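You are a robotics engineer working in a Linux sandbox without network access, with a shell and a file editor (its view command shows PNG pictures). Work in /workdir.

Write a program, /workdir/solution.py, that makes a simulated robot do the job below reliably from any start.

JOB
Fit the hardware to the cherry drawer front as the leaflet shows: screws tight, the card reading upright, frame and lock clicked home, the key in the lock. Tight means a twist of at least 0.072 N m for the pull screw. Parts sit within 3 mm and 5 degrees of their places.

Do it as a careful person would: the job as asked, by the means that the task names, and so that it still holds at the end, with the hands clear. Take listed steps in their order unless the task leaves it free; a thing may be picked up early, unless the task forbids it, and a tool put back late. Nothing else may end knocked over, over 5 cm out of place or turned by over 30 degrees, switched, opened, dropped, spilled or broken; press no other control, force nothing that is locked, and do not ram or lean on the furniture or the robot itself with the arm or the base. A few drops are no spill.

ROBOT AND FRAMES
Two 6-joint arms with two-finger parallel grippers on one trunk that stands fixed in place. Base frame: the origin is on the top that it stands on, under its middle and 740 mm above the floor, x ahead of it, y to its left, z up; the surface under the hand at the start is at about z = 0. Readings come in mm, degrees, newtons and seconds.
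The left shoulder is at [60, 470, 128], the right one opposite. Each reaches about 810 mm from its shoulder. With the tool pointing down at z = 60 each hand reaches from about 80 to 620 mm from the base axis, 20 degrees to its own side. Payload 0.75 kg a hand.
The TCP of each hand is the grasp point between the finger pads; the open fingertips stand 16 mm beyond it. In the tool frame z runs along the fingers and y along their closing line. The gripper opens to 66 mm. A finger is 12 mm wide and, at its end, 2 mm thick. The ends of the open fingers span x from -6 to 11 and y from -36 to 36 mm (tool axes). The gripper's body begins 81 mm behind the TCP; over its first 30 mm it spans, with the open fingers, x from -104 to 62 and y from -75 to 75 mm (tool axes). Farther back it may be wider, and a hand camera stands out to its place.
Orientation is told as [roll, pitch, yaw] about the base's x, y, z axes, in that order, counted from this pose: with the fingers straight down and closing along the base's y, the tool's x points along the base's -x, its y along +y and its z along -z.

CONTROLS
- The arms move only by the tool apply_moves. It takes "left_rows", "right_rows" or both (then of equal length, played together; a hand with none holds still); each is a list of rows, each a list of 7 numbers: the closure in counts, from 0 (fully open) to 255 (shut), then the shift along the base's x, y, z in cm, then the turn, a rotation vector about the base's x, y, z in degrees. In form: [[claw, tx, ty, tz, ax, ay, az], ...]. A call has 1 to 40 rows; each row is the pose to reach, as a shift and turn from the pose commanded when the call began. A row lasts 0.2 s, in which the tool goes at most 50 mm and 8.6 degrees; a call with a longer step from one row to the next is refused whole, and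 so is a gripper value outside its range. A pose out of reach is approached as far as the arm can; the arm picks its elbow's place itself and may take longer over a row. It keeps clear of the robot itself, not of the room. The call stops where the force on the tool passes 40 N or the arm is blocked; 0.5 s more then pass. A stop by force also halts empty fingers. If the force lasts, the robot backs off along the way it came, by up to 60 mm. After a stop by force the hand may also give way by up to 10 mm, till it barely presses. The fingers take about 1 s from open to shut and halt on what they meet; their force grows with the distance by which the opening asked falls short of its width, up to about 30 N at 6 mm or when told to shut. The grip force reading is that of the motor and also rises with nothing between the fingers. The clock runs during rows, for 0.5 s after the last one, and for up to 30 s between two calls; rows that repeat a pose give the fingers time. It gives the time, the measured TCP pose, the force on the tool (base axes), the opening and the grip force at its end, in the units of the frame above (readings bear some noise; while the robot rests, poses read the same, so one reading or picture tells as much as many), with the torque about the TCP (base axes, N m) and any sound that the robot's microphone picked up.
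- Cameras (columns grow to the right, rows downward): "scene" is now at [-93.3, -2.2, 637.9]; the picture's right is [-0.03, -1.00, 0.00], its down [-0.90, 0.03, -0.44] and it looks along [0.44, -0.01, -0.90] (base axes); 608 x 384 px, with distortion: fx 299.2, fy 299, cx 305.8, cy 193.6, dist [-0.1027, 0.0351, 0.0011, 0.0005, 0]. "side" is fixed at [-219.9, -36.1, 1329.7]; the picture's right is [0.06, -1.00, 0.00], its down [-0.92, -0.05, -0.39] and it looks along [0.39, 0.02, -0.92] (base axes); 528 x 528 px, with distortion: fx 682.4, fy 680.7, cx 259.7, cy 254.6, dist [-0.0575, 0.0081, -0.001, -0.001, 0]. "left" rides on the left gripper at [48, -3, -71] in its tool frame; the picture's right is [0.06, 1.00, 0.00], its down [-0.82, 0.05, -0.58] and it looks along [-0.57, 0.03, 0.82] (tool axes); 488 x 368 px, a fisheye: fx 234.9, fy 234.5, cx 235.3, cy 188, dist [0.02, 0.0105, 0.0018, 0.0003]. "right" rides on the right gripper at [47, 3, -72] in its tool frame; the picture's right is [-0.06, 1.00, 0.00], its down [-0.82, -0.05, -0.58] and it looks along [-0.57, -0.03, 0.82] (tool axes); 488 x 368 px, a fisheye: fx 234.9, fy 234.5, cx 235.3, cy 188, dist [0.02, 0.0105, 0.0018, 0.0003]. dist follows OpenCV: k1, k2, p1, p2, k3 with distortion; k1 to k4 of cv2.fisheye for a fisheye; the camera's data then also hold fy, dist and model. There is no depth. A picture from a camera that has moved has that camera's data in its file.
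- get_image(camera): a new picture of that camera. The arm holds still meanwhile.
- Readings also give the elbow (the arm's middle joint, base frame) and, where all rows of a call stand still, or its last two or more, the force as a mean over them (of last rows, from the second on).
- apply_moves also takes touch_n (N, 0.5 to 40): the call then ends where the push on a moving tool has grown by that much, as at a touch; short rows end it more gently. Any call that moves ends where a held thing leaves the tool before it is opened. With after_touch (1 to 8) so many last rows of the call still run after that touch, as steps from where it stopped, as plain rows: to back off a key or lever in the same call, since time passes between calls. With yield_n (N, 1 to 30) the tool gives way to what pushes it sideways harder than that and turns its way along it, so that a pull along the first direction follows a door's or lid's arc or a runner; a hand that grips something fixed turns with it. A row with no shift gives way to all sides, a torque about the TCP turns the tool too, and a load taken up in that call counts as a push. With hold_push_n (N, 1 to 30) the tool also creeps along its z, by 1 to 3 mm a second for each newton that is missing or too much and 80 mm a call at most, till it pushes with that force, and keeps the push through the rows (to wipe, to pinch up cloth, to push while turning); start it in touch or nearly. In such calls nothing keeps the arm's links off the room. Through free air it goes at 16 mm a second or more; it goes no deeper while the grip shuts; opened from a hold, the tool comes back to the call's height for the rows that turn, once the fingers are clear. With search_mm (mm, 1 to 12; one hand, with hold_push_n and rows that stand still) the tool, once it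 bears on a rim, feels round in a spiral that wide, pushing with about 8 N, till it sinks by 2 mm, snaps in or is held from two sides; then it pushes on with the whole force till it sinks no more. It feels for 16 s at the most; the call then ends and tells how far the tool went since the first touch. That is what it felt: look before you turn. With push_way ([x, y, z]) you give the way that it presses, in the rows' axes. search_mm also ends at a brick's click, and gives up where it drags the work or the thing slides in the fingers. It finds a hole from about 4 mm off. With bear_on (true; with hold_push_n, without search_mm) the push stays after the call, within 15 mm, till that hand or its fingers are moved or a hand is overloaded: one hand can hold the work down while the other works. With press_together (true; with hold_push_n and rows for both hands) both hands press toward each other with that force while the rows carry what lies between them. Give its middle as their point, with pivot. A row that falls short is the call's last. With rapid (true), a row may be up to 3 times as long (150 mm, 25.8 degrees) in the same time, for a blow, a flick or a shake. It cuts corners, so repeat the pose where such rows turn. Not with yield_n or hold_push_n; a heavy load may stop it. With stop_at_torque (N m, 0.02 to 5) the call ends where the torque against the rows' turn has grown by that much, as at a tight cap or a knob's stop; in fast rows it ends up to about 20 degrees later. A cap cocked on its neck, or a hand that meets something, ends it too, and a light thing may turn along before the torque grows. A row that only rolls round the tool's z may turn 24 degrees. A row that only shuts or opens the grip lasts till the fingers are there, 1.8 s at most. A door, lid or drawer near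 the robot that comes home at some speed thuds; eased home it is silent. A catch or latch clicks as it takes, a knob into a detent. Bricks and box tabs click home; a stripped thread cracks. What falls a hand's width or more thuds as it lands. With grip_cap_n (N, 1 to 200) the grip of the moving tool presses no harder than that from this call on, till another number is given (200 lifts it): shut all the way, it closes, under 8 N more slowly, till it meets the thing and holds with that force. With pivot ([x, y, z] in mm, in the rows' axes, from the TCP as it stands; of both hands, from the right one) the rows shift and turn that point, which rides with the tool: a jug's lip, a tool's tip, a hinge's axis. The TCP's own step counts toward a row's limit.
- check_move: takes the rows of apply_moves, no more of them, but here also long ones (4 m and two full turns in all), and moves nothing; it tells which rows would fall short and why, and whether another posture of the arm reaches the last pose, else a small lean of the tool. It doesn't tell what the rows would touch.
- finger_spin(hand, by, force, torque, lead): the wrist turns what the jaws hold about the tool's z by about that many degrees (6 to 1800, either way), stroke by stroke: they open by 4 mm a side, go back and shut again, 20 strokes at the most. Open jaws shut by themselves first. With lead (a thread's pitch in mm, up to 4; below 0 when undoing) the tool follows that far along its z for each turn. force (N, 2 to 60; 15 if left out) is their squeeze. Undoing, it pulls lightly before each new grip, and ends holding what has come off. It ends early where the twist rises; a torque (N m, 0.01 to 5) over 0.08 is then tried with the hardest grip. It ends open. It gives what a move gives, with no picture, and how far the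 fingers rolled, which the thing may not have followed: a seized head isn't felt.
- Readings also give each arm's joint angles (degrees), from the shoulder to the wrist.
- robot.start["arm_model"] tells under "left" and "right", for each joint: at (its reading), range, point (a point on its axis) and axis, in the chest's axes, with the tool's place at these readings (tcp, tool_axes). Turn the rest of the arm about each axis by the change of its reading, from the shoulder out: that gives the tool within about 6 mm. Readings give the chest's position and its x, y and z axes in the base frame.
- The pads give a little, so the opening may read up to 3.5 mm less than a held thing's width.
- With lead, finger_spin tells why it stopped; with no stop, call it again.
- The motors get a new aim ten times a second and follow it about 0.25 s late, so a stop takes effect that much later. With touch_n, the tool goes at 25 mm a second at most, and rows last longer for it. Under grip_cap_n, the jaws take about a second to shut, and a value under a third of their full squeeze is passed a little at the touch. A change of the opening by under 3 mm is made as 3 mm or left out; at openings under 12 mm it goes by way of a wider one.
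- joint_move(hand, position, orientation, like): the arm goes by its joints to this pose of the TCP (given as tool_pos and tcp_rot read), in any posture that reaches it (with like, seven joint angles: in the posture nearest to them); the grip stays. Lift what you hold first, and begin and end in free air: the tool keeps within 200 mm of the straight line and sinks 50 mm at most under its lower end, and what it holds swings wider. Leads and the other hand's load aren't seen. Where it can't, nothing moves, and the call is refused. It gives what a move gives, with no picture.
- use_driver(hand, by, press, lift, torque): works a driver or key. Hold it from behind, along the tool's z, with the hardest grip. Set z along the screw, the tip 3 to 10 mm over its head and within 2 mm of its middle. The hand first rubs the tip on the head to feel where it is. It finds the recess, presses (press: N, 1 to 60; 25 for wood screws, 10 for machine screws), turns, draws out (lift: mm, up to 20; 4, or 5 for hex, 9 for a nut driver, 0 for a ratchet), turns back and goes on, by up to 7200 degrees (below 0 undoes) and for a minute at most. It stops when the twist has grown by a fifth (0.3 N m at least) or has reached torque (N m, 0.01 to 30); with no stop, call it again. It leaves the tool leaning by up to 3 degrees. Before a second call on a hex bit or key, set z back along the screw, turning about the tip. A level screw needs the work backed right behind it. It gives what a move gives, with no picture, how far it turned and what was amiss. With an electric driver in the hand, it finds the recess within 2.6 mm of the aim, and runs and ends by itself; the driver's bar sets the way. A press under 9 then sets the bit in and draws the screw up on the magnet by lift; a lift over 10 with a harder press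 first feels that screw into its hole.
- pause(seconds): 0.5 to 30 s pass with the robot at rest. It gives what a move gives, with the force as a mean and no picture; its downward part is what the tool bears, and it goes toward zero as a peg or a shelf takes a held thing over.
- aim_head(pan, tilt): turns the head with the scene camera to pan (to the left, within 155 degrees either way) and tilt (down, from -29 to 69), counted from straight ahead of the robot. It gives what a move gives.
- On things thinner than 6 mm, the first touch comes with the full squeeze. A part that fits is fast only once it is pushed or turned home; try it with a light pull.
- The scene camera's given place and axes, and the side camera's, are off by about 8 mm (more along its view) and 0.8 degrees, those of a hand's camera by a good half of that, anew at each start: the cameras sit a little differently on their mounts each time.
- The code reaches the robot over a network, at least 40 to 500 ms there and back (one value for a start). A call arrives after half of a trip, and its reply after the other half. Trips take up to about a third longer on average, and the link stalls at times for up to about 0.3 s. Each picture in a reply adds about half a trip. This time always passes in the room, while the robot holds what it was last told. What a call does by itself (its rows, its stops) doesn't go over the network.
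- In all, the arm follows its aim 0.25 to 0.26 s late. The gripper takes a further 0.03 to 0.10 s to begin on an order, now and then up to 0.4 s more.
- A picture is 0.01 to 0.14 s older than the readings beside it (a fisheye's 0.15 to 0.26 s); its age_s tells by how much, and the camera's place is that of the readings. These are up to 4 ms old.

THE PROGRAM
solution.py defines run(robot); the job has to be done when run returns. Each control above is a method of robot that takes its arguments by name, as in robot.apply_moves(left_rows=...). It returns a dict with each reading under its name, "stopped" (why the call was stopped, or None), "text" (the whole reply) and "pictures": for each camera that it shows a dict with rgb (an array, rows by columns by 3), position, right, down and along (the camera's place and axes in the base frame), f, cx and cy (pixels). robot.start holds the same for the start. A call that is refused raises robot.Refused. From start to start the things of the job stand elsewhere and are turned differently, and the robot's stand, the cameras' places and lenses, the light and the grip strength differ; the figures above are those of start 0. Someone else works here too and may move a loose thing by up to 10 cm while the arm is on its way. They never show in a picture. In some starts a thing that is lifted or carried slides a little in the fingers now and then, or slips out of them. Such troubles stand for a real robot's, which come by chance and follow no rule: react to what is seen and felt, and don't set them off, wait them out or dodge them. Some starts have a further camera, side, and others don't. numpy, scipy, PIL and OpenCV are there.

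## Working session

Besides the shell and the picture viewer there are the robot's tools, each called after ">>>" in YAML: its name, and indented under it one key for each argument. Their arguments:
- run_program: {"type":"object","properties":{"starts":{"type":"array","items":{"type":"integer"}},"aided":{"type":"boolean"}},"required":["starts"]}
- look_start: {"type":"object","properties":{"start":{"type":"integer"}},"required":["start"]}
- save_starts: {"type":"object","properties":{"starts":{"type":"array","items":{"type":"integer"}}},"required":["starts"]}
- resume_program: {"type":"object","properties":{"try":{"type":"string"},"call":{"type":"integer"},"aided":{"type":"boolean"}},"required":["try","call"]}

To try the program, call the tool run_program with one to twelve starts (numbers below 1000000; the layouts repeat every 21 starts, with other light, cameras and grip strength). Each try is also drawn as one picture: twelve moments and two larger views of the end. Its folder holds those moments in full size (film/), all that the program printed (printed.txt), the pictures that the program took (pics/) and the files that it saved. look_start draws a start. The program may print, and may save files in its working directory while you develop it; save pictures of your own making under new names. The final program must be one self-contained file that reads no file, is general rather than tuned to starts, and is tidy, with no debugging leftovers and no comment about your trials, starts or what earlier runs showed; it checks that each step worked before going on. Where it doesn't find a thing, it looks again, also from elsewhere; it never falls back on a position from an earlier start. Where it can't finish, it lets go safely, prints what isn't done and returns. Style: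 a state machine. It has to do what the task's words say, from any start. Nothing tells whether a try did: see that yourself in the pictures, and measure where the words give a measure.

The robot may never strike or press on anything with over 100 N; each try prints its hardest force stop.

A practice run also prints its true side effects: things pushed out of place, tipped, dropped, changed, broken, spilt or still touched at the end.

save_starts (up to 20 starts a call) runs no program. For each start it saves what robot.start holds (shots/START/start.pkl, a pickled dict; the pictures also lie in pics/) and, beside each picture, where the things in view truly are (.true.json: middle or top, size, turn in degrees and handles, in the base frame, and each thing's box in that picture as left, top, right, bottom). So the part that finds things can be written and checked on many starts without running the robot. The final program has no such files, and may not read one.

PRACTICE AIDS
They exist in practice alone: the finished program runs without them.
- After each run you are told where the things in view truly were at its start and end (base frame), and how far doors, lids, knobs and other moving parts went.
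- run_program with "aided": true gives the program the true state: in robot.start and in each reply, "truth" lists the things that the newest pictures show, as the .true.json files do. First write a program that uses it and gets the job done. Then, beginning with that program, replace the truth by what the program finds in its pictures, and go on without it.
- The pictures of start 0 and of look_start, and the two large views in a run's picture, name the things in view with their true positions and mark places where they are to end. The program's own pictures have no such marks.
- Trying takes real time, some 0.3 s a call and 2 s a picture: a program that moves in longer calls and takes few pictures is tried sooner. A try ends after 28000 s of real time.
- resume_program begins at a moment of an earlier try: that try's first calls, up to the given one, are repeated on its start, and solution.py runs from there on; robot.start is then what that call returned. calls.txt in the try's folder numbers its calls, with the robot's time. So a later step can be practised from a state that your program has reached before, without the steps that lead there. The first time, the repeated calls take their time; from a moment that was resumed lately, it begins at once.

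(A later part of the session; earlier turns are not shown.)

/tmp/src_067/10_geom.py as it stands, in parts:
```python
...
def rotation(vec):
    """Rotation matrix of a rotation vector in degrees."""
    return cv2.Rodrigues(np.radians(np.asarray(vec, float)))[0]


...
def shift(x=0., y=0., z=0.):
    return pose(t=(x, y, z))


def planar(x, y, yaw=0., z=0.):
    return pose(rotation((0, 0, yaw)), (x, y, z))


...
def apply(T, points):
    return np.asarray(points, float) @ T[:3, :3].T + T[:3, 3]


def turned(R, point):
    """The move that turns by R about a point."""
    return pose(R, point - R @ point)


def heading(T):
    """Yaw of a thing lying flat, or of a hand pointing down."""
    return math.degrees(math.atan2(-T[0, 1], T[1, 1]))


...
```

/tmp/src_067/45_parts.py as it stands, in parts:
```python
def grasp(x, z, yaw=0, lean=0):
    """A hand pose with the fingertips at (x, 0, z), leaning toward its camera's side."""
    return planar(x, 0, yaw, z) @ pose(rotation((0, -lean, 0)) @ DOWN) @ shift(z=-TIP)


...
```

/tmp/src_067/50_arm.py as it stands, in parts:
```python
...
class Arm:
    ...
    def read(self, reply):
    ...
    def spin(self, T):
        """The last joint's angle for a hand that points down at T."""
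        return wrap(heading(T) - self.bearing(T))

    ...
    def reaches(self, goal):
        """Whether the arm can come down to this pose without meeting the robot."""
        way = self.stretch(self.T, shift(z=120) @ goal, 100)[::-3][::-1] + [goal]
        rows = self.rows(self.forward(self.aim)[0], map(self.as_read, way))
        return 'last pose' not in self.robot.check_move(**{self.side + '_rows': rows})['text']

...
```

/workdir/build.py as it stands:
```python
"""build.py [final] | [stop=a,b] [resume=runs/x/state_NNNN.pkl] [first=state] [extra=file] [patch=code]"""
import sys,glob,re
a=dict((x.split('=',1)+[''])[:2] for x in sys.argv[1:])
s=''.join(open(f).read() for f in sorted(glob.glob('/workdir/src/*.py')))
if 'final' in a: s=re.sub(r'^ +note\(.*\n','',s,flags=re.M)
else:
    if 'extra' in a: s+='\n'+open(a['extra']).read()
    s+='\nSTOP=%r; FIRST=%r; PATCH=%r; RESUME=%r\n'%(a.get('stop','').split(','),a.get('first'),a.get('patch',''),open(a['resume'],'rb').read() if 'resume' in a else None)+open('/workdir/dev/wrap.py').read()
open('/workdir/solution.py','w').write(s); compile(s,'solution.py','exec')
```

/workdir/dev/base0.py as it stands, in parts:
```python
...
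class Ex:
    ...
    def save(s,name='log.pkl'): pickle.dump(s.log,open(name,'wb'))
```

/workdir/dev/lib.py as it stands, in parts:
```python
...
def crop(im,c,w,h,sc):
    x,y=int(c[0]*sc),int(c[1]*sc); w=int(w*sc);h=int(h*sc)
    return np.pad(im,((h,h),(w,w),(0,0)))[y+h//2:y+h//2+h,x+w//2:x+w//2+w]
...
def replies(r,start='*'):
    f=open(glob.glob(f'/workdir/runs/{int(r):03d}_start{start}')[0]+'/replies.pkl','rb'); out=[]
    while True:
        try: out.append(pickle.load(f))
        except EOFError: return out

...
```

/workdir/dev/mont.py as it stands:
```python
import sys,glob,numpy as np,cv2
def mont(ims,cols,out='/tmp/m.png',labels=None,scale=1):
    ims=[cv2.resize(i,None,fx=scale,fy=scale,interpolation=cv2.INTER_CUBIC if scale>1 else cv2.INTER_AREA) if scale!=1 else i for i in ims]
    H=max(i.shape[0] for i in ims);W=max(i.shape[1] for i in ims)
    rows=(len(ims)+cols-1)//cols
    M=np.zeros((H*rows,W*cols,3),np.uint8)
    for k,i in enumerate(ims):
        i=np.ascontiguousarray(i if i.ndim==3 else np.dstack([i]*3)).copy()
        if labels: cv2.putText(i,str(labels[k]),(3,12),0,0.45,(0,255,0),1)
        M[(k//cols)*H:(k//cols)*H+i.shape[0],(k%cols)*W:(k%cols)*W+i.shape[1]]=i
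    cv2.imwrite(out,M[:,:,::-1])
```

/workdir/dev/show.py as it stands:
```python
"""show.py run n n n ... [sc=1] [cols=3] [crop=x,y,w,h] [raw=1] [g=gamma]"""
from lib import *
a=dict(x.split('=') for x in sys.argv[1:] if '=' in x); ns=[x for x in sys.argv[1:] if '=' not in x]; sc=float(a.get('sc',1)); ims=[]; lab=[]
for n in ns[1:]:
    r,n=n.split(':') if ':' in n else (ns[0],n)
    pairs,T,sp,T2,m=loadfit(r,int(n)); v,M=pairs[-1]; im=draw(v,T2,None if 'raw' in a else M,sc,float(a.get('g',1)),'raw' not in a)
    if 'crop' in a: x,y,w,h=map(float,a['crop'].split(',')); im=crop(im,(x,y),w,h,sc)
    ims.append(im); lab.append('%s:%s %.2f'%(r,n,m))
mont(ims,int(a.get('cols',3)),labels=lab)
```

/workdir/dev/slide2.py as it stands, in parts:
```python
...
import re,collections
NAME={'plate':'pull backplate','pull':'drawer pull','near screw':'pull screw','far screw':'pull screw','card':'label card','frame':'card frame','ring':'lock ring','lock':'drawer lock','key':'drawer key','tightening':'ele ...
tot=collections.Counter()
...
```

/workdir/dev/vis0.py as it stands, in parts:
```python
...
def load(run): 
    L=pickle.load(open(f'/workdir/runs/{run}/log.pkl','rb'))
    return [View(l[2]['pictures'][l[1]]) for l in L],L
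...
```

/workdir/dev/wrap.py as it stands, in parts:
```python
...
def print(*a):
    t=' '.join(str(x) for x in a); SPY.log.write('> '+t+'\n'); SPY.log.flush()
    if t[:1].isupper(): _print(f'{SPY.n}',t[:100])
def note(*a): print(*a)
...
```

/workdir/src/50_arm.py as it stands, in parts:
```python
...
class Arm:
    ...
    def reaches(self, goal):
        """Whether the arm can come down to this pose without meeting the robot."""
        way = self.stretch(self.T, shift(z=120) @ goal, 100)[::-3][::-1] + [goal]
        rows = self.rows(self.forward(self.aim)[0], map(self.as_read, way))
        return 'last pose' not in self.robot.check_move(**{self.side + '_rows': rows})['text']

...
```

```bash
cd /workdir; python3 dev/lg.py 067 start=52 from=45 to=146 | cut -c1-170 | head -90; cat src/40_models.py
```

```text
##### /067_start52
 22:.98 23:.98 24:.99 25:.72 26:1.00> off [-0.1 -0.1 44.3 -0.9 -1.4 -2.5]
 27:1.00 28:1.00 29:1.00 30:1.00 31:1.00> off [-0.5 -0.2 17.2 -0.2 -0.0 -0.2]
=== lay plate @47 t=110.5
 32:1.00 33:1.00 34:1.00 35:1.00 36:1.00> off [ 0.1 0.3 5.0 0.1 -0.2 0.0]
 37:1.00 38:1.00 39:1.00 40:1.00 41:1.00> off [ 0.2 0.0 5.4 0.1 -0.2 0.0]
=== let_go plate @54 t=121.0
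=== check plate @57 t=127.3
 42:1.00 43:1.00 44:1.00 45:1.00 46:1.00> lies [ 0.1 0.0 -0.3 -0.0 -0.3 0.0] 1.0
=== move_on plate @58 t=127.3
=== choose plate @59 t=129.7
=== take pull @59 t=129.7
> grasp gap 361.0 spin -58.1 [-8. 0. 33.] [0. 0. 0.]
 47:.93 48:.89> grasp gap 357.4 spin -58.8 [-8. 0. 33.] [0. 0. 0.]
 49:.86 50:.86 51:.94 52:.92 53:.92 54:.89 55:.92 56:.92 57:.89> grasp [ 0.3 -0.0 -0.3]
> width 10.5
=== lift pull @69 t=146.6
 58:.87 59:.86 60:.85 61:.94 62:.94 63:.94=== carry pull @74 t=154.3
 64:.87 65:.87 66:.87 67:1.00> off [ 1.4 1.6 51.8 -1.0 -1.8 0.0]
 68:.87 69:.85 70:.87 71:1.00 72:1.00> off [-0.3 2.4 16.6 0.8 1.3 0.2]
=== insert pull @78 t=162.5
 73:.80 74:.81 75:.81 76:1.00 77:1.00> off [-2.2 -0.3 10.0 0.9 0.5 -0.1 ]
 78:.90 79:.90 80:.90 81:1.00 82:1.00> off [-0.6 0.0 9.3 0.4 0.2 -0.4]
 83:.92 84:.92 85:.92 86:1.00 87:1.00> off [-0.4 0.8 6.3 -0. 0.1 -0.2]
 88:.92 89:.93 90:.93 91:1.00 92:1.00> off [ 0.0 0.7 7.2 0.2 -0.1 -0.1]
 93:.93 94:.93 95:.93 96:1.00 97:1.00> off [ 0.3 0.1 7.8 -0.1 0.0 -0.1]
 98:.90 99:.90 100:.90 101:1.00 102:1.00> off [ 0.2 0. 8.5 0.0 -0.0 -0.0]
 103:.88 104:.90 105:.92 106:1.00 107:1.00> off [-0.3 0.9 5.1 0.1 0.3 -0.0]
 108:.87 109:.86 110:.86 111:1.00 112:1.00> off [ 0.0 0.7 2.2 -0.3 -0.0 0.0]
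 113:.88 114:.88 115:.88 116:1.00 117:1.00> off [ 0.0 0.6 0.5 -0.3 -0.2 0.0]
=== let_go pull @106 t=205.8
=== check pull @109 t=212.1
 118:1.00 119:1.00 120:.97 121:.97 122:.95> lies [ 0.0 0.3 2.1 -0.2 -0.0 -0.2] 0.9
=== move_on pull @110 t=212.1
=== choose pull @110 t=212.1
=== take near screw @111 t=218.4
> grasp gap 64.5 spin 24.0 [-2.7 0. 27.5] [ 0. -10. 0.]
 123:.95 124:.85> grasp gap 61.0 spin 30.4 [-2.7 0. 27.5] [ 0. -10. 0.]
 125:.93 126:.93 127:.79 128:.89 129:.89 130:.82 131:.78 132:.78 133:.47> grasp [0.5 0.1 0.1]
> width 8.2
=== lift near screw @123 t=238.7
 134:.72 135:.24 136:.30 137:1.00 138:.79 139:.85 140:.89 141:.39=== carry near screw @128 t=246.6
 142:.63 143:.31 144:.30 145:.93 146:.54> off [-0.4 -4.3 58.3 1.2 -0.5 -5.0]
 147:.85 148:.69 149:.35 150:.87 151:.87 152:.46> off [-0.9 2.5 31.7 0.1 -0.4 -0.2]
=== insert near screw @132 t=254.6
 153:.91 154:.73 155:.35 156:.89 157:.89 158:.79> off [-0.1 -0.1 15.7 -0.6 0.7 -0.5]
 159:.70 160:.28 161:.29 162:.85 163:.85 164:.00> off [ 0.3 -0.8 9.9 0.3 -2.3 -0.4 ]
 165:.24 166:.29 167:.23 168:.84 169:.84 170:.00> off [ 0.0 -0.9 4.3 0.7 -2.4 -0.7]
=== let_go near screw @140 t=266.8
=== check near screw @143 t=273.1
 171:.92 172:.92 173:.68 174:.74 175:.65> lies [-2.4 -0.6 3.7 0.6 -2.5 -0.4] 0.7
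> truth [189. -28. 72.] [('pull screw' [265.0 -262.0 32.0] -61.0 0)]
> Trouble in check: the near screw lies beside its place
=== recover near screw @144 t=273.1
=== seek near screw @146 t=277.4


# ---------------------------------------------------------------- shapes (mm)

TIP = 16            # the fingertips stand this far beyond the TCP
TOP = 19            # face of the drawer front; its frame has x toward the lock and y toward its top edge
FOOT = TOP + 7      # top of the fitted pull's feet
PULL_ROW, CARD_ROW, LOCK_X, SCREW_X = -34, 32, 115, 60


def finger_edges(width):
    parts = []
    for s in (-1, 1):
        y = s * (width / 2 - .06)
        near, far, outer = np.array([4.83, y, TIP]), np.array([-4.83, y, TIP]), np.array([4.83, y + s * 1.92, TIP])
        for a, b, count in ((near, far, 8), (far, far + 40 * np.array([-.369, s * .103, -1]), 20),
                            (outer + 25 * np.array([.199, s * .431, -1]), outer, 14)):
            parts.append(line(*(a, b)[::s], count, DARK))
    return np.vstack(parts)


def finger_bodies(width):
    """Corners of convex bodies that hold the fingers, in tool axes."""
    slices = ((TIP, -5, 5, 0, 2), (-14, -16, 11, 3, 15), (-45, -28, 20, 5, 38), (-75, -34, 26, 5, 55))
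    rings = [[box((x0, x1), (s * (width / 2 + y0), s * (width / 2 + y1)), (z,)) for z, x0, x1, y0, y1 in slices]
             for s in (-1, 1)]
    return [np.vstack(r[i:i + 2]) for r in rings for i in range(3)]


def hand_boxes(width):
    """Opposite corners of boxes that hold the gripper's body and its fingers at this opening, in tool axes."""
    return np.array([[(-104, -75, -230), (66, 75, -50)],
                     [(-24, -width / 2 - 34, -50), (17, width / 2 + 34, -14)],
                     [(-13, -width / 2 - 13, -14), (9, width / 2 + 13, TIP)]])


def front_edges(fitted=()):
    """The drawer front's outline, those of its holes and recesses that are still open, and of what is fitted."""
    parts = [rectangle(0, 0, TOP, 340.3, 144.2, (56, 20), WARM), rectangle(0, 0, .5, 340.3, 144.2, (40, 14), WARM, OUTSIDE)]
    if 'plate' not in fitted:
        parts += [rectangle(0, PULL_ROW, TOP, 151.9, 30.2, (16, 6), DARK, INSIDE)]
        parts += [circle(s * SCREW_X, PULL_ROW, TOP - 1.4, 5.2, 14, DARK) for s in (-1, 1)]
    if 'pull' in fitted:
        parts += [rectangle(0, PULL_ROW, TOP + 3, 149.5, 27.6, (30, 8), ANY, INSIDE)]
    if 'card' not in fitted:
        parts += [rectangle(0, CARD_ROW, TOP - .4, 78.1, 40, (12, 8), DARK, INSIDE)]
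    if 'frame' not in fitted:
        parts += [circle(s * 47, CARD_ROW, TOP, 2.5, 10, DARK) for s in (-1, 1)]
    if 'ring' not in fitted:
        parts += [circle(LOCK_X, CARD_ROW, TOP, 15.9, 20, DARK, INSIDE)]
        parts += [circle(LOCK_X, CARD_ROW, TOP - 1.4, 9.6, 7, DARK, BOTH, (a - 50, a + 50)) for a in (0, 180)]
        parts += [line((LOCK_X + s * 4, CARD_ROW + s * 8.1, TOP - 1.4), (LOCK_X - s * 4, CARD_ROW + s * 8.1, TOP - 1.4),
                       4, DARK) for s in (-1, 1)]
    else:
        parts += [circle(LOCK_X, CARD_ROW, TOP + 2.6, 15.05, 30, BRASS, INSIDE)]
    return np.vstack(parts)
```

```bash
cd /workdir; grep -E "fit(15[3-9]|16[0-9]|17[0-5]) |lean|held" runs/067_start52/log.txt | sed -n '/fit153/,/fit175/p' | cut -c1-170; python3 dev/show.py 067.52 157 163 169 172 175 164 cols=3
```

```text
   fit153 feel match 0.91 d [ 0.21 -0.23  0.11] [-0.71 -0.94 -0.  ] at [192.49 -28.12  29.89] yaw -1.68 tilt [0.74 0.48]
   fit154 feel match 0.73 d [ 1.9  -0.3   1.68] [-0.44 -6.79 -0.  ] at [194.1  -28.23  27.42] yaw -1.70 tilt [-5.11  0.39]
   fit155 feel match 0.35 d [-0.01 -0.31 -0.61] [-1.11 -0.02  0.  ] at [192.02 -28.15  21.18] yaw -1.66 tilt [1.67 0.85]
> held [ 0.21 -0.23  1.3 ] [-0.71 -0.94 -0.  ] 0.9130434782608695
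   fit156 best match 0.89 d [ 0.02  0.27 -0.14] [ 0.1  -0.02  0.1 ] at [253.58   5.02   1.2 ] yaw -1.10 tilt [-0.02 -0.1 ]
   fit157 best match 0.89 d [ 0.02  0.27 -0.14] [ 0.1  -0.02  0.1 ] at [253.58   5.02   1.2 ] yaw -1.10 tilt [-0.02 -0.1 ]
> lean [1.24 0.93 0.02]
   fit158 sight match 0.79 d [-0.25 -0.13 -0.  ] [ 0. -0. -0.] at [192.67 -28.04  14.12] yaw -1.10 tilt [-0. -0.]
   fit159 feel match 0.70 d [ 1.04 -0.07  0.51] [-0.26 -4.01 -0.  ] at [193.23 -28.8   24.28] yaw -1.52 tilt [-2.34 -0.27]
   fit160 feel match 0.28 d [0.24 0.49 0.87] [ 1.15 -0.65  0.  ] at [192.34 -28.18  20.67] yaw -1.54 tilt [ 0.98 -1.78]
   fit161 feel match 0.29 d [-0.96  0.61 -0.81] [0.27 3.19 0.  ] at [190.99 -27.96  15.03] yaw -1.53 tilt [ 4.84 -1.  ]
> held [ 1.04 -0.07  1.82] [-0.26 -4.01 -0.  ] 0.6956521739130435
   fit162 best match 0.85 d [0.27 0.08 0.19] [-0.02  0.01 -0.02] at [253.58   4.88   1.31] yaw -1.12 tilt [0.01 0.02]
   fit163 best match 0.85 d [0.27 0.08 0.19] [-0.02  0.01 -0.02] at [253.58   4.88   1.31] yaw -1.12 tilt [0.01 0.02]
> lean [1.26 0.92 0.02]
   fit164 sight match 0.00 d [0. 0. 0.] [-0.  0. -0.] at [192.94 -27.92  14.34] yaw -1.12 tilt [0. 0.]
   fit165 feel match 0.24 d [-1.18 -0.92 -1.36] [-2.74  3.87 -0.  ] at [190.22 -29.89  16.88] yaw -1.56 tilt [5.47 1.37]
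   fit166 feel match 0.29 d [-0.07 -1.67  0.74] [-1.05  0.26 -0.  ] at [191.25 -30.64  14.93] yaw -1.69 tilt [ 1.83 -0.22]
   fit167 feel match 0.23 d [ 0.07 -0.45  0.21] [ 3.44 -0.17 -0.  ] at [191.31 -29.32  10.43] yaw -1.81 tilt [ 1.26 -4.68]
> held [ 1.04 -0.07  1.82] [-0.26 -4.01 -0.  ] 0.2857142857142857
   fit168 best match 0.84 d [-0.54 -0.1  -0.32] [ 0.17 -0.03  0.09] at [253.05   4.81   1.02] yaw -1.03 tilt [-0.04 -0.17]
   fit169 best match 0.84 d [-0.54 -0.1  -0.32] [ 0.17 -0.03  0.09] at [253.05   4.81   1.02] yaw -1.03 tilt [-0.04 -0.17]
> lean [1.1  0.95 0.02]
   fit170 sight match 0.00 d [0. 0. 0.] [0. 0. 0.] at [192.42 -28.24  13.88] yaw -1.03 tilt [-0. -0.]
   fit171 best match 0.92 d [0.42 0.   0.31] [-0.47  0.05 -0.21] at [253.45   4.68   1.18] yaw -1.24 tilt [0.06 0.47]
   fit172 best match 0.92 d [0.42 0.   0.31] [-0.47  0.05 -0.21] at [253.45   4.68   1.18] yaw -1.24 tilt [0.06 0.47]
> lean [1.56 0.9  0.03]
   fit173 best match 0.68 d [-1.83 -1.14  0.65] [ 0.01 -0.03 -0.  ] at [190.95 -28.54  15.16] yaw -1.24 tilt [-0.03 -0.01]
   fit174 best match 0.74 d [-1.82  1.29 -0.03] [-0.   -0.03  0.  ] at [190.34 -28.    18.31] yaw -1.64 tilt [-2.56 -0.6 ]
   fit175 best match 0.65 d [-0.45  0.81  1.09] [-0.02 -0.   -0.  ] at [190.69 -28.51  15.6 ] yaw -1.24 tilt [-0.    0.02]
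```

View /tmp/m.png

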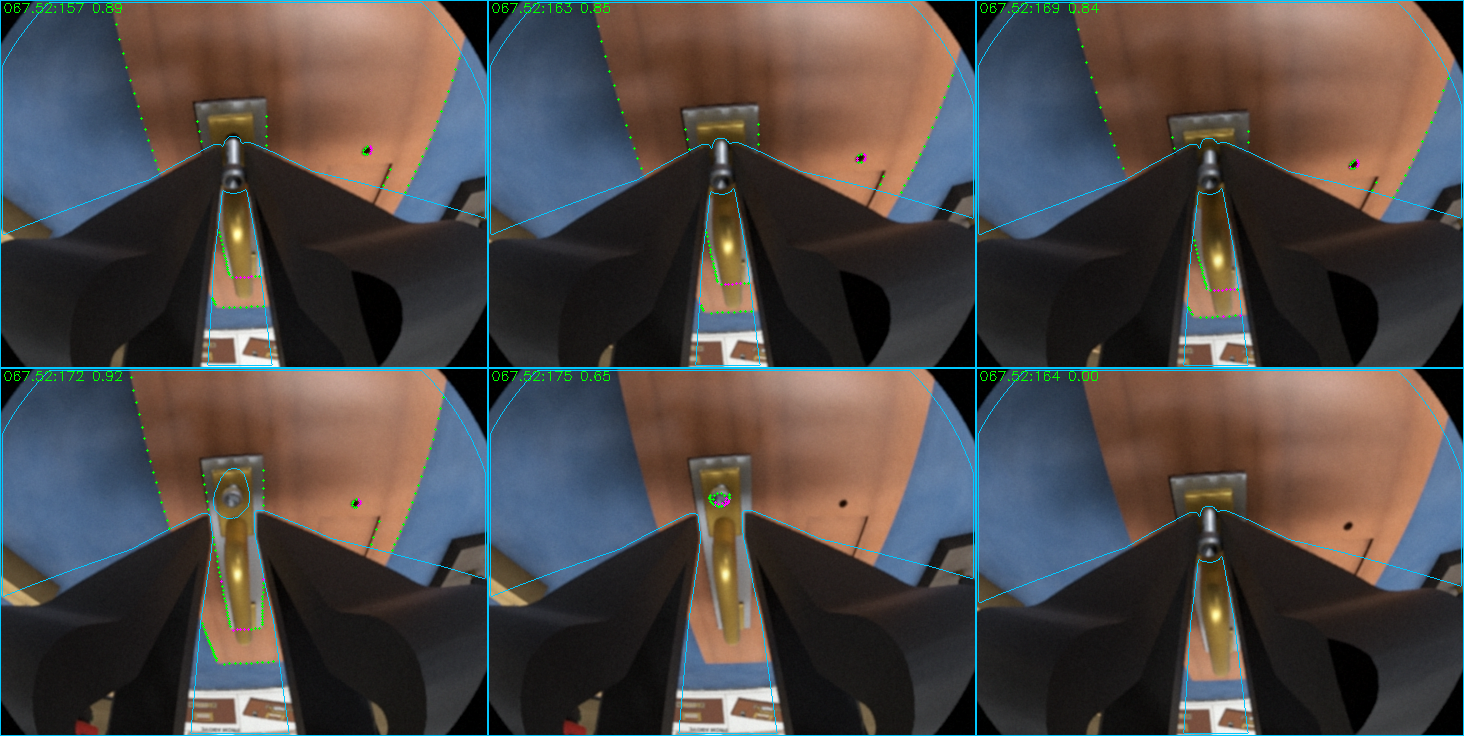

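```bash
cd /workdir; python3 dev/show.py 067.52 173 174 175 cols=3 crop=232,130,70,70 sc=6; cp /tmp/m.png /tmp/m1.png; python3 dev/show.py 067.52 173  cols=3 crop=232,130,70,70 sc=6 raw=1; python3 -c "
from PIL import Image
a=Image.open('/tmp/m1.png');b=Image.open('/tmp/m.png');c=Image.new('RGB',(a.width+420,a.height));c.paste(a,(0,0));c.paste(b.crop((0,0,420,420)),(a.width,0));c.save('/tmp/m.png')"; grep -E "hunt" runs/067_start52/log.txt | head -14 | cut -c1-170; cat src/25_edges.py
```

```text
   fit176 hunt match 0.21 d [ 1.77 -1.2   0.15] [ 0.01  0.01 -0.  ] at [118.94 -65.68   0.15] yaw 8.36 tilt [ 0.01 -0.01]
> hunt [234.36 -65.87  11.65] 8.359271389404123 [-0.02  0.  ] 0.29411764705882354
   fit177 hunt match 0.21 d [ 2.1  -2.26  0.15] [ 0.01  0.01 -0.  ] at [110.08 -65.03   0.15] yaw 8.36 tilt [ 0.02 -0.01]
> hunt [205.03 -67.3    1.6 ] 3.3590138911730354 [-0.01  0.  ] 0.2647058823529412
   fit178 hunt match 0.24 d [ 2.63 -2.23  0.1 ] [ 0.01  0.02 -0.  ] at [215.97 -74.7    0.1 ] yaw 8.36 tilt [ 0.02 -0.01]
> hunt [356.93  19.8   19.13] -1.649447425464707 [-0.03 -0.1 ] 0.4411764705882353
   fit179 hunt match 0.18 d [ 4.73  1.45 -1.2 ] [-0.01  0.03 -0.  ] at [  2.42 -56.37  -1.2 ] yaw -11.64 tilt [0.03 0.  ]
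> hunt [ 78.03 -13.05   0.5 ] -11.639674087967894 [0.06 0.01] 0.47058823529411764
   fit180 hunt match 0.00 d [-0.  0.  0.] [ 0.  0. -0.] at [ 90.41 -16.05   0.  ] yaw -1.64 tilt [0. 0.]
> hunt [220.69  80.55  23.44] -11.64208777605528 [0. 0.] 0.29411764705882354
   fit181 hunt match 0.00 d [-0.  0.  0.] [ 0.  0. -0.] at [ 102.43 -240.58    0.  ] yaw 8.36 tilt [0. 0.]
> hunt [293.75 -74.21   5.63] 8.361611689375689 [-0.04  0.01] 0.38235294117647056
   fit182 hunt match 0.24 d [ 2.9  -2.08  0.33] [0.01 0.02 0.  ] at [126.12 -65.53   0.33] yaw 8.36 tilt [ 0.02 -0.01]
> hunt [232.02 -67.42   4.44] 8.359441094955224 [-0.01 -0.01] 0.29411764705882354


# An edge model is a table of points on outlines that run anticlockwise as seen from above:
# point (3), tangent (3), the side from which the edge is clean (INSIDE: the camera stands over its
# inner side), and the channels' weights for inside less outside (4, all 0 for any step).
ANY, DARK, BRIGHT = (0, 0, 0, 0), (-.33, -.33, -.33, 0), (.33, .33, .33, 0)
BRASS, NOT_BRASS, STEEL, BLUE = (0, 0, 0, 1), (0, 0, 0, -1), (-.5, 0, .5, 0), (0, 0, 1, 0)
WARM, RED, PALE = (.5, 0, -.5, 0), (.5, -.5, -.3, 0), (-.2, .5, .5, 0)
BOTH, INSIDE, OUTSIDE = 0, 1, -1


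def edges(points, tangents, colour, side):
    return np.c_[points, tangents, np.tile([side, *colour], (len(points), 1))]


def line(a, b, count, colour, side=BOTH):
    a, b = np.array(a, float), np.array(b, float)
    f = (np.arange(count)[:, None] + .5) / count
    return edges(a + (b - a) * (.03 + .94 * f), np.tile((b - a) / norm(b - a), (count, 1)), colour, side)


def rectangle(x, y, z, w, h, counts, colour, side=BOTH):
    corners = [(x + a * w / 2, y + b * h / 2, z) for a, b in ((-1, -1), (1, -1), (1, 1), (-1, 1))]
    return np.vstack([line(corners[i], corners[(i + 1) % 4], counts[i % 2], colour, side) for i in range(4)])


def circle(x, y, z, r, count, colour, side=BOTH, span=(0, 360)):
    a = np.radians(span[0] + (span[1] - span[0]) * (np.arange(count) + .5) / count)
    return edges(np.c_[x + r * np.cos(a), y + r * np.sin(a), np.full(count, z)],
                 np.c_[-np.sin(a), np.cos(a), np.zeros(count)], colour, side)


def moved(T, model):
    return np.c_[apply(T, model[:, :3]), model[:, 3:6] @ T[:3, :3].T, model[:, 6:]]


def box(xs, ys, zs):
    return np.array([(x, y, z) for x in xs for y in ys for z in zs], float)


def project(view, T, model):
    """The part of a model that is clean from this view, its pixels and their outward normals."""
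    toward = (inv(T) @ view.T)[:2, 3] - model[:, :2]
    inward = toward[:, 1] * model[:, 3] - toward[:, 0] * model[:, 4]
    model = model[inward * model[:, 6] >= 0]
    uv = view.pixels(T, model[:, :3])
    along = view.pixels(T, model[:, :3] + .1 * model[:, 3:6]) - uv
    along /= norm(along, axis=1)[:, None] + 1e-9
    return model, uv, np.c_[-along[:, 1], along[:, 0]]


def contrast(steps, model):
    """Strength of colour steps (..., point, 4) as each point's weights count it.
    Yellowness would draw an edge toward its darker side, so it only tells which steps count."""
    weights, yellow = model[:, 7:10], model[:, 10]
    plain = np.where(weights.any(1), (steps[..., :3] * weights).sum(-1), norm(steps[..., :3], axis=-1) / 1.7)
    return plain * np.where(yellow, np.clip(steps[..., 3] * yellow / 4, 0, 1), 1)


def find_edges(view, T, model, reach):
    """Look across each model edge for the picture's edge: points, pixels found, normals, found or not."""
    model, uv, normals = project(view, T, model)
    seen = view.sees(uv)
    model, uv, normals = model[seen], uv[seen], normals[seen]
    if not len(model):
        return model[:, :3], uv, normals, np.zeros(0, bool)
    offsets = np.arange(-reach - 1.5, reach + 1.51, .5)
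    across = uv + normals * offsets[:, None, None]
    profile = sum(view.sample(across + k * normals[:, ::-1] * (1, -1)) for k in (-1, 0, 1)) / 3
    strength = contrast(profile[:-2] - profile[2:], model)
    middle = strength[1:-1]
    peaks = np.where((middle >= strength[:-2]) & (middle > strength[2:]), middle, 0)
    peaks = peaks * np.exp(-.5 * (offsets[2:-2, None] / reach) ** 2)
    i, k = peaks.argmax(0), np.arange(len(model))
    a, b, c = strength[i, k], strength[i + 1, k], strength[i + 2, k]
    found = uv + normals * (offsets[i + 2] + .25 * (a - c) / np.minimum(a - 2 * b + c, -1e-6))[:, None]
    return model[:, :3], found, normals, (peaks.max(0) > 4) & view.sees(found)


def fit(pairs, T, spread, reaches=(5, 3, 2, 1.5), pivot=(0, 0, 0)):
    """Fit the pose T to (view, model) pairs; spread is how far it may be off in x, y, z and in their turns about
    a pivot. Returns the pose and the share of the model's visible points that lie on the picture's edges."""
    x, prior = np.zeros(6), np.diag(1 / np.square(np.array(spread, float)))

    def posed(x):
        return T @ shift(*x[:3]) @ turned(rotation(x[3:]), pivot)

    for reach in reaches:
        found = [(view, *find_edges(view, posed(x), model, reach)) for view, model in pairs]
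        good = np.concatenate([f[4] for f in found])
        if good.sum() < 6:
            return T, 0.

        def misses(x):
            return np.concatenate([((v.pixels(posed(x), P) - uv) * n).sum(1) for v, P, uv, n, _ in found])[good]

        for _ in range(4):
            miss = misses(x)
            J = np.stack([(misses(x + step) - miss) / .02 for step in np.eye(6) * .02], 1)
            weights = 1 / (1 + (miss / max(reach / 4, .4)) ** 2) / max(reach / 3, .6) ** 2
            x = x - np.linalg.solve(J.T * weights @ J + prior, J.T * weights @ miss + prior @ x)
    return posed(x), float((abs(misses(x)) < .9).sum() / len(good))


def best(fits):
    """The one of these (pose, match) pairs that matches best."""
    return max(fits, key=lambda found: found[1])


def spaced(limit, step):
    count = int(round(limit / step))
    return np.arange(-count, count + 1) * float(step)


def search(pairs, T, xs, ys, zs=(0,), yaws=(0,), blur=2.5):
    """Try all these shifts and turns of T, and return the one whose edges match best."""
    shifts, found = box(xs, ys, zs), []
    smooth = [cv2.GaussianBlur(view.image, (0, 0), blur) for view, _ in pairs]
    for yaw in yaws:
        start, score = T @ planar(0, 0, yaw), 0
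        for (view, model), image in zip(pairs, smooth):
            model, _, normals = project(view, start, model)
            uv = view.pixels(start, model[:, :3] + shifts[:, None])
            inner, outer = (view.sample(uv + s * blur * normals, image, cv2.INTER_LINEAR) for s in (-1, 1))
            score = score + (np.tanh(contrast(inner - outer, model) / 25) * view.sees(uv)).sum(1)
        found.append((start @ shift(*shifts[score.argmax()]), score.max()))
    return best(found)[0]


def hunt(view, model, T, yaws, rolls, spread):
    """Look for a part that lies within 10 cm of T, on the mat or on something, level or tilted.
    Returns its pose and the share of its edges that were found."""
    fits = []
    for offset in box(spaced(66, 66), spaced(66, 66), (0, 8, 17)):
        start = search([(view, model[::2])], shift(*offset) @ T, spaced(33, 3), spaced(33, 3), yaws=yaws, blur=2)
        for roll in rolls:
            found, match = fit([(view, model)], start @ pose(rotation((roll, 0, 0))), spread, (7, 5, 3, 2, 1.5))
            fits.append((found, match * view.sees(project(view, found, model)[1]).mean()))
    T, match = best(fits)
    for _ in range(4):
        T, _ = fit([(view, model)], T, spread)
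    return T, match
```

View /tmp/m.png

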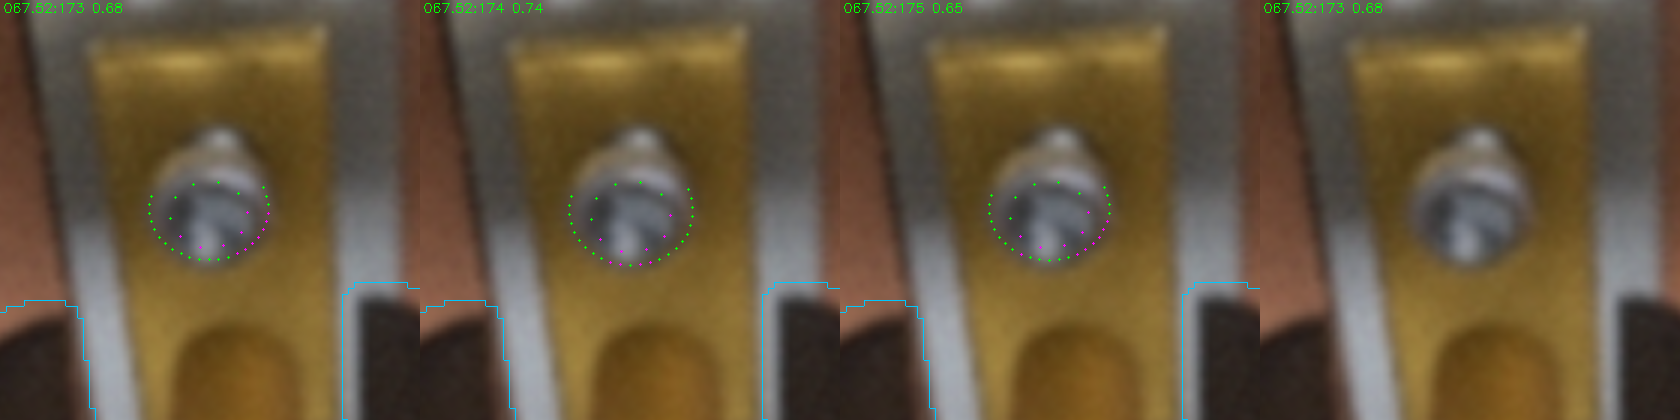

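```bash
cd /workdir; python3 dev/lg.py 067 start=57 from=335 to=440 | cut -c1-200 | head -20; python3 - <<'E'
exec(open('/workdir/dev/lib.py').read())
for n,k,kw,o in replies('067','57'):
    if k=='check_move' and n<350: print(n,o.keys(), o.get('text'))
E
grep check_move runs/067_start57/log.txt | head -100 | cut -d'[' -f3- | cut -c1-330 | sed 's/[0-9]\+/N/g' | sort | uniq -c; grep check_move runs/067_start57/log.txt | head -2 | cut -c1-900; grep -h "grasp gap" -B1 runs/0*_start{15,36}/log.txt | grep -A1 "take card" | head
```

```text
##### /067_start57
 387:.77 388:.74 389:.74> driver [ -0.5 0.3 163.4] 0.7
 390:.86 391:.86> dock [ 0.2 -0.8 -0.4]
> dock [ 0.8 -0.6 0.6]
=== choose tightening @339 t=550.1
=== take card @339 t=550.1
340 550.1 check_move [] r None None FNone wNone gNone ["right hand would fall short: row 11 (row 11: the arm would meet the robot's body; short by 37.0 mm and 0.0 degrees; no clear posture reaches the
341 550.1 check_move [] r None None FNone wNone gNone ["right hand would fall short: row 11 (row 11: the arm would meet the robot's body; short by 59.0 mm and 0.0 degrees; no clear posture reaches the
342 550.1 check_move [] r None None FNone wNone gNone ["right hand would fall short: row 11 (row 11: the arm would meet the robot's body; short by 54.0 mm and 0.0 degrees; no clear posture reaches the
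343 550.1 check_move [] r None None FNone wNone gNone ["right hand would fall short: row 11 (row 11: the arm would meet the robot's body; short by 61.0 mm and 0.0 degrees; no clear posture reaches the
344 550.1 check_move [] r None None FNone wNone gNone ["right hand would fall short: row 11 (row 11: the arm would meet the robot's body; short by 59.0 mm and 0.0 degrees; no clear posture reaches the
345 550.1 check_move [] r None None FNone wNone gNone ["right hand would fall short: row 11 (row 11: the arm would meet the robot's body; short by 57.0 mm and 0.0 degrees; no clear posture reaches the
346 550.1 check_move [] r None None FNone wNone gNone ["right hand would fall short: row 11 (row 11: the arm would meet the robot's body; short by 61.0 mm and 0.0 degrees; no clear posture reaches the
347 550.1 check_move [] r None None FNone wNone gNone ["right hand would fall short: row 11 (row 11: the arm would meet the robot's body; short by 61.0 mm and 0.0 degrees; no clear posture reaches the
348 550.1 check_move [] r None None FNone wNone gNone ["right hand would fall short: row 11 (row 11: the arm would meet the robot's body; short by 60.0 mm and 0.0 degrees; no clear posture reaches the
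349 550.1 check_move [] r None None FNone wNone gNone ["right hand would fall short: row 5 (row 5: the arm would meet the robot's body; short by 49.0 mm and 0.0 degrees; no clear posture reaches the l
350 550.1 check_move [] r None None FNone wNone gNone ["right hand would fall short: row 11 (row 11: the arm would meet the robot's body; short by 60.0 mm and 0.0 degrees; no clear posture reaches the
351 550.1 check_move [] r None None FNone wNone gNone ["right hand would fall short: row 5 (row 5: the arm would meet the robot's body; short by 53.0 mm and 0.0 degrees; no clear posture reaches the l
352 550.1 check_move [] r None None FNone wNone gNone ["right hand would fall short: row 5 (row 5: the arm would meet the robot's body; short by 45.0 mm and 0.0 degrees; no clear posture reaches the l
353 550.1 check_move [] r None None FNone wNone gNone ["right hand would fall short: row 11 (row 11: the arm would meet the robot's body; short by 61.0 mm and 0.0 degrees; no clear posture reaches the
340 dict_keys(['stopped', 'right hand would fall short', 'truth']) None
341 dict_keys(['stopped', 'right hand would fall short', 'truth']) None
342 dict_keys(['stopped', 'right hand would fall short', 'truth']) None
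343 dict_keys(['stopped', 'right hand would fall short', 'truth']) None
344 dict_keys(['stopped', 'right hand would fall short', 'truth']) None
345 dict_keys(['stopped', 'right hand would fall short', 'truth']) None
346 dict_keys(['stopped', 'right hand would fall short', 'truth']) None
347 dict_keys(['stopped', 'right hand would fall short', 'truth']) None
348 dict_keys(['stopped', 'right hand would fall short', 'truth']) None
349 dict_keys(['stopped', 'right hand would fall short', 'truth']) None
     93 "right hand would fall short: row N (row N: the arm would meet the robot's body; short by N.N mm and N.N degrees; no clear posture reaches the last pose from here)"]
      7 "right hand would fall short: row N (row N: the arm would meet the robot's body; short by N.N mm and N.N degrees; no clear posture reaches the last pose from here; it does with the tool turned by [-N.N, N.N, -N.N] degrees about the base axes)"]
340 550.1 check_move [] r None None FNone wNone gNone  ["right hand would fall short: row 11 (row 11: the arm would meet the robot's body; short by 37.0 mm and 0.0 degrees; no clear posture reaches the last pose from here; it does with the tool turned by [-5.0, 13.0, -6.0] degrees about the base axes)"]
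341 550.1 check_move [] r None None FNone wNone gNone  ["right hand would fall short: row 11 (row 11: the arm would meet the robot's body; short by 59.0 mm and 0.0 degrees; no clear posture reaches the last pose from here)"]
```

```bash
cd /workdir; grep check_move runs/067_start57/log.txt | head -98 | grep -n "it does" | cut -c1-20,100-400; for f in runs/0*_start{15,36}/log.txt; do echo $f; grep -A12 "=== take card" $f | grep -E "grasp gap|check_move" | cut -c1-160 | head -4; done; python3 - <<'E'
exec(open('/workdir/dev/lib.py').read())
for r,s in (('067','57'),('061','36'),('055','15')):
  for n,k,kw,o in replies(r,s):
    t=[t for t in o.get('truth') or [] if t['name']=='label card']
    if t: print(r,s,t[0]['centre'],t[0]['yaw']); break
E
```

```text
1:340 550.1 check_mo 11: the arm would meet the robot's body; short by 37.0 mm and 0.0 degrees; no clear posture reaches the last pose from here; it does with the tool turned by [-5.0, 13.0, -6.0] degrees about the base axes)"]
3:342 550.1 check_mo 11: the arm would meet the robot's body; short by 54.0 mm and 0.0 degrees; no clear posture reaches the last pose from here; it does with the tool turned by [-11.0, 27.0, -8.0] degrees about the base axes)"]
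10:349 550.1 check_m 5: the arm would meet the robot's body; short by 49.0 mm and 0.0 degrees; no clear posture reaches the last pose from here; it does with the tool turned by [-11.0, 28.0, -3.0] degrees about the base axes)"]
13:352 550.1 check_m 5: the arm would meet the robot's body; short by 45.0 mm and 0.0 degrees; no clear posture reaches the last pose from here; it does with the tool turned by [-14.0, 6.0, -3.0] degrees about the base axes)"]
28:367 550.1 check_m 5: the arm would meet the robot's body; short by 33.0 mm and 0.0 degrees; no clear posture reaches the last pose from here; it does with the tool turned by [-5.0, 13.0, -6.0] degrees about the base axes)"]
32:371 550.1 check_m 5: the arm would meet the robot's body; short by 60.0 mm and 0.0 degrees; no clear posture reaches the last pose from here; it does with the tool turned by [-10.0, 25.0, -13.0] degrees about the base axes)"]
runs/053_start15/log.txt
runs/054_start15/log.txt
runs/061_start36/log.txt
067 57 [176.0, -376.0, 31.0] -67.0
061 36 [176.0, -376.0, 31.0] -67.0Traceback (most recent call last):
  File "<stdin>", line 3, in <module>
  File "<string>", line 50, in replies
IndexError: list index out of range
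```

```bash
cd /workdir; cat src/10_geom.py src/60_turn.py
```

```text
import math
from dataclasses import dataclass

import cv2
import numpy as np
from numpy.linalg import inv, norm

DOWN = np.diag([-1., 1., -1.])      # tool axes with the fingers straight down


# ---------------------------------------------------------------- geometry

def rotation(vec):
    """Rotation matrix of a rotation vector in degrees."""
    return cv2.Rodrigues(np.radians(np.asarray(vec, float)))[0]


def rotvec(R):
    """Rotation vector, in degrees, of a rotation matrix."""
    axis = np.array([R[2, 1] - R[1, 2], R[0, 2] - R[2, 0], R[1, 0] - R[0, 1]]) / 2
    angle = math.atan2(norm(axis), (np.trace(R) - 1) / 2)
    return np.degrees(axis * angle / max(norm(axis), 1e-12))


def pose(R=np.eye(3), t=(0, 0, 0)):
    T = np.eye(4)
    T[:3, :3], T[:3, 3] = R, t
    return T


def shift(x=0., y=0., z=0.):
    return pose(t=(x, y, z))


def planar(x, y, yaw=0., z=0.):
    return pose(rotation((0, 0, yaw)), (x, y, z))


def hand_down(x, y, z, yaw):
    return pose(rotation((0, 0, yaw)) @ DOWN, (x, y, z))


def apply(T, points):
    return np.asarray(points, float) @ T[:3, :3].T + T[:3, 3]


def turned(R, point):
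    """The move that turns by R about a point."""
    return pose(R, point - R @ point)


def heading(T):
    """Yaw of a thing lying flat, or of a hand pointing down."""
    return math.degrees(math.atan2(-T[0, 1], T[1, 1]))


def wrap(angle, period=360.):
    return (angle + period / 2) % period - period / 2


def blend(A, B, f):
    return pose(rotation(f * rotvec(B[:3, :3] @ A[:3, :3].T)) @ A[:3, :3], A[:3, 3] + f * (B[:3, 3] - A[:3, 3]))


# ---------------------------------------------------------------- planning the front's turn

# Footprints (x, y, width, depth) of what stands round the front.
FOOTPRINTS = {'board': (0, 0, 190, 240), 'screws': (0, 0, 50, 80), 'card': (0, 0, 80, 60), 'driver': (42, 0, 190, 70)}
TRUNK_RADIUS = 62
PUSH_POINTS = {'left': (-110, 78), 'right': (95, -78)}      # where the fingers push, in the front's frame


def on_front(states, point):
    """Where a point of the front lies for front states (..., [x, y, yaw])."""
    c, s = np.cos(np.radians(states[..., 2])), np.sin(np.radians(states[..., 2]))
    return states[..., :2] + np.stack([c * point[0] - s * point[1], s * point[0] + c * point[1]], -1)


def overreach(states, left, right):
    """How far the worst of the front's working points lies beyond easy reach of the arm that serves it."""
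    needs = ((left, (LOCK_X, CARD_ROW), 555), (left, (0, PULL_ROW), 550), (right, (0, CARD_ROW), 560),
             (right, (SCREW_X, PULL_ROW), 500), (right, (-SCREW_X, PULL_ROW), 500))
    return np.max([norm(on_front(states, p) - arm.shoulder, axis=-1) - limit for arm, p, limit in needs], 0)


def plan_turn(places, left, right):
    """The best way to swing the front's lock end forward between two fingers that push its long sides.
    While it turns they can also shift it sideways. Returns its states [x, y, yaw] along the way."""
    start = np.array([*places['front'][:2, 3], heading(places['front'])])
    rim = [apply(places[name], rectangle(x, y, 0, w, h, (w // 14, h // 14), ANY)[:, :3])
           for name, (x, y, w, h) in FOOTPRINTS.items() if name in places]
    rim = np.vstack(rim + [circle(0, 0, 0, TRUNK_RADIUS, 16, ANY)[:, :3]])[:, :2]
    drifts = np.repeat(box(*[spaced(100, 25)] * 3), 6, axis=1)
    plans = []
    for goal in np.arange(max(start[2] + 6, -24), max(start[2] + 7, 13), 6):
        yaws = np.linspace(start[2], goal, 19)
        sideways = np.radians((yaws[1:] + yaws[:-1]) / 2)
        steps = drifts[..., None] * np.c_[-np.sin(sideways), np.cos(sideways)] * np.radians(yaws[1] - yaws[0])
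        centres = start[:2] + np.cumsum(np.concatenate([0 * steps[:, :1], steps], 1), 1)
        states = np.concatenate([centres, np.broadcast_to(yaws[:, None], (len(centres), 19, 1))], -1)
        away = rim - centres[:, :, None]
        c, s = np.cos(np.radians(yaws))[:, None], np.sin(np.radians(yaws))[:, None]
        gap = np.maximum(abs(c * away[..., 0] + s * away[..., 1]) - 170, abs(c * away[..., 1] - s * away[..., 0]) - 72)
        hands = {arm: on_front(states, PUSH_POINTS[arm.side]) for arm in (left, right)}
        cost = (overreach(states[:, -1], left, right) + .5 * np.maximum(14 - gap.min(-1), 0).sum(-1)
                + .02 * abs(drifts).mean(-1)
                + sum(np.maximum(norm(p - arm.shoulder, axis=-1) - 570, 0).max(-1) for arm, p in hands.items())
                + np.maximum(115 - norm(hands[right] - places['driver'][:2, 3], axis=-1), 0).max(-1))
        plans.append((states[cost.argmin()], -cost.min()))
    return best(plans)[0]
```

```bash
cd /workdir; ls -d runs/0*_start{15,36,57}; python3 dev/lg.py 061 start=36 part="take card" | cut -c1-200 | head; grep -n "===" runs/061_start36/log.txt | tail -30 | head -12;  python3 - <<'E'
import pickle,sys
sys.argv=['x']
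src=''.join(open(f'/workdir/src/{f}').read() for f in sorted(__import__('os').listdir('/workdir/src')) if f.endswith('.py'))
exec(src)
st=pickle.load(open('/workdir/runs/067_start57/state_0339.pkl','rb'))
d=st[3]; print({k:v[:3,3].round(1) for k,v in d['right']['places'].items()}, heading(d['right']['places']['card']), d['right']['shoulder'])
E
```

```text
runs/053_start15
runs/054_start15
runs/061_start36
runs/067_start57
##### /061_start36
470:=== choose near screw after call 169 t=267.7
471:=== take far screw after call 169 t=267.7
516:=== carry far screw after call 189 t=294.7
537:=== insert far screw after call 193 t=303.9
668:=== let_go far screw after call 227 t=344.8
672:=== check far screw after call 230 t=350.4
680:=== choose far screw after call 232 t=352.1
681:=== fetch_driver tightening after call 232 t=352.1
755:=== aim_bit tightening after call 248 t=390.1
792:=== drive tightening after call 262 t=419.8
809:=== aim_bit tightening after call 273 t=440.8
843:=== drive tightening after call 285 t=461.1
{'front': array([268.6,  -6.9,   4.9]), 'board': array([324.4, 279. ,   0. ]), 'screws': array([ 255.9, -265.2,    2.7]), 'card': array([ 172.4, -385. ,    0. ]), 'driver': array([ 432. , -344. ,    2.4])} -68.0 [  59.8 -470.1]
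```

```bash
cd /workdir; cat > /tmp/x.py <<'E'
def probe(j):
    arm=j.right
    T=planar(176,-376,-67,30)
    for d in (0,8,16):
      Ti=shift(*d*(arm.shoulder-T[:2,3])/norm(arm.shoulder-T[:2,3]))@T
      for x,yaw,lean in ((0,0,0),(0,180,0),(30,0,0),(-30,0,0),(30,180,0),(-30,180,0),(30,0,-20),(-30,180,-20),(30,180,-20),(-30,0,-20)):
        out=[]
        for roll in (0,-4,-8,-12,-16):
            H=Ti@turned(rotation((roll,0,0)),(0,0,1))@grasp(x,-6,yaw,lean)
            ok=arm.reaches(H); out.append(roll)
            if ok: break
        note('probe',d,x,yaw,lean,'roll',out[-1] if ok else None, 'body', norm(apply(H,(0,0,-80))[:2]-arm.shoulder).round(), 'spin',round(arm.spin(H)))
E
python3 build.py resume=runs/067_start57/state_0339.pkl first=end extra=/tmp/x.py "patch=probe(j)"
```

```text
(no output)
```

>>> resume_program:
  try: "067_start57"
  call: 339
  aided: true

```text
start 57: the program ran to its end; ended at 566 s after 147 calls; force stops 0; side effects: none; picture: runs/068_start57/film.png
truly, at the start (base frame, mm): cherry drawer front middle [318.0, -34.0, 10.0], turned -101.0 degrees; pull backplate middle [287.0, 280.0, 26.0], turned -82.0 degrees; drawer pull middle [402.0, 296.0, 31.0], turned -82.0 degrees; label card middle [176.0, -376.0, 31.0], turned -67.0 degrees; lock ring middle [229.0, 272.0, 26.0], turned -82.0 degrees; drawer key middle [238.0, 213.0, 25.0], turned -82.0 degrees; pull screw middle [235.0, -265.0, 32.0], turned -101.0 degrees; pull screw middle [274.0, -273.0, 32.0], turned -101.0 degrees; card frame middle [348.0, 289.0, 16.0], turned -82.0 degrees; drawer lock middle [221.0, 332.0, 16.0], turned -82.0 degrees; hardware board middle [313.0, 284.0, 14.0], turned -82.0 degrees; screw block middle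 [255.0, -269.0, 15.0], turned -101.0 degrees; electric cross screwdriver middle [430.0, -343.0, 159.0], turned -107.0 degrees; drawer front leaflet middle [661.0, -48.0, 133.0], turned -105.0 degrees; way bar (green end pushed in: it drives in; red: o middle [425.0, -341.0, 108.0], slid to 5.0 (shut -5.0, open 5.0); electric cross screwdriver shaft middle [431.0, -342.0, 55.0], turned to -0.0 degrees (shut 0.0, open 360.0)
truly, at the end (base frame, mm): cherry drawer front middle [270.0, -7.0, 10.0], turned -1.0 degrees; pull backplate middle [270.0, -40.0, 20.0], turned -1.0 degrees; drawer pull middle [270.0, -40.0, 36.0], turned -1.0 degrees; label card middle [176.0, -376.0, 31.0], turned -67.0 degrees; lock ring middle [229.0, 272.0, 26.0], turned -82.0 degrees; drawer key middle [238.0, 213.0, 25.0], turned -82.0 degrees; pull screw middle [330.0, -41.0, 19.0], turned 123.0 degrees; card frame middle [348.0, 289.0, 16.0], turned -82.0 degrees; drawer lock middle [221.0, 332.0, 16.0], turned -82.0 degrees; electric cross screwdriver middle [428.0, -344.0, 159.0], turned -106.0 degrees; way bar (green end pushed in: it drives in; red: o middle [425.0, -342.0, 108.0], slid to 5.0 (shut -5.0, open 5.0); cross screwdriver middle [407.0, -423.0, 101.0], turned -107.0 degrees; electric cross screwdriver shaft middle [431.0, -343.0, 55.0], turned to -4837.3 degrees (shut 0.0, open 360.0); tool block middle [419.0, -383.0, 35.0], turned -107.0 degrees; screw block middle [254.0, -271.0, 15.0], turned -103.0 degrees; hardware board middle [313.0, 284.0, 14.0], turned -82.0 degrees
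truly, parts that move: way bar (green end pushed in: it drives in; red: o slides from -5 (shut) to 5 (open) mm: 5 at the start, 5 to 5 on the way, 5 at the end; electric cross screwdriver shaft turns from 0 (shut) to 360 (open) degrees: -0 at the start, -4837.8 to 0.6 on the way, -4837.3 at the end
486 Not done: card, frame, ring, lock, key
```

```bash
cd /workdir; grep probe runs/068_start57/log.txt
```

```text
> probe 0 0 0 0 roll None body 173.0 spin -97
> probe 0 0 180 0 roll None body 173.0 spin 83
> probe 0 30 0 0 roll None body 169.0 spin -88
> probe 0 -30 0 0 roll None body 183.0 spin -105
> probe 0 30 180 0 roll None body 169.0 spin 92
> probe 0 -30 180 0 roll None body 183.0 spin 75
> probe 0 30 0 -20 roll None body 168.0 spin -68
> probe 0 -30 180 -20 roll 0 body 177.0 spin 48
> probe 0 30 180 -20 roll None body 172.0 spin 71
> probe 0 -30 0 -20 roll None body 171.0 spin -85
> probe 8 0 0 0 roll None body 165.0 spin -96
> probe 8 0 180 0 roll None body 165.0 spin 84
> probe 8 30 0 0 roll None body 161.0 spin -88
> probe 8 -30 0 0 roll None body 175.0 spin -105
> probe 8 30 180 0 roll None body 161.0 spin 92
> probe 8 -30 180 0 roll None body 175.0 spin 75
> probe 8 30 0 -20 roll None body 161.0 spin -67
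> probe 8 -30 180 -20 roll -12 body 184.0 spin 54
> probe 8 30 180 -20 roll None body 164.0 spin 71
> probe 8 -30 0 -20 roll None body 163.0 spin -84
> probe 16 0 0 0 roll None body 157.0 spin -96
> probe 16 0 180 0 roll None body 157.0 spin 84
> probe 16 30 0 0 roll None body 153.0 spin -87
> probe 16 -30 0 0 roll None body 167.0 spin -105
> probe 16 30 180 0 roll None body 153.0 spin 93
> probe 16 -30 180 0 roll None body 167.0 spin 75
> probe 16 30 0 -20 roll None body 154.0 spin -66
> probe 16 -30 180 -20 roll None body 181.0 spin 56
> probe 16 30 180 -20 roll None body 156.0 spin 71
> probe 16 -30 0 -20 roll None body 155.0 spin -83
```

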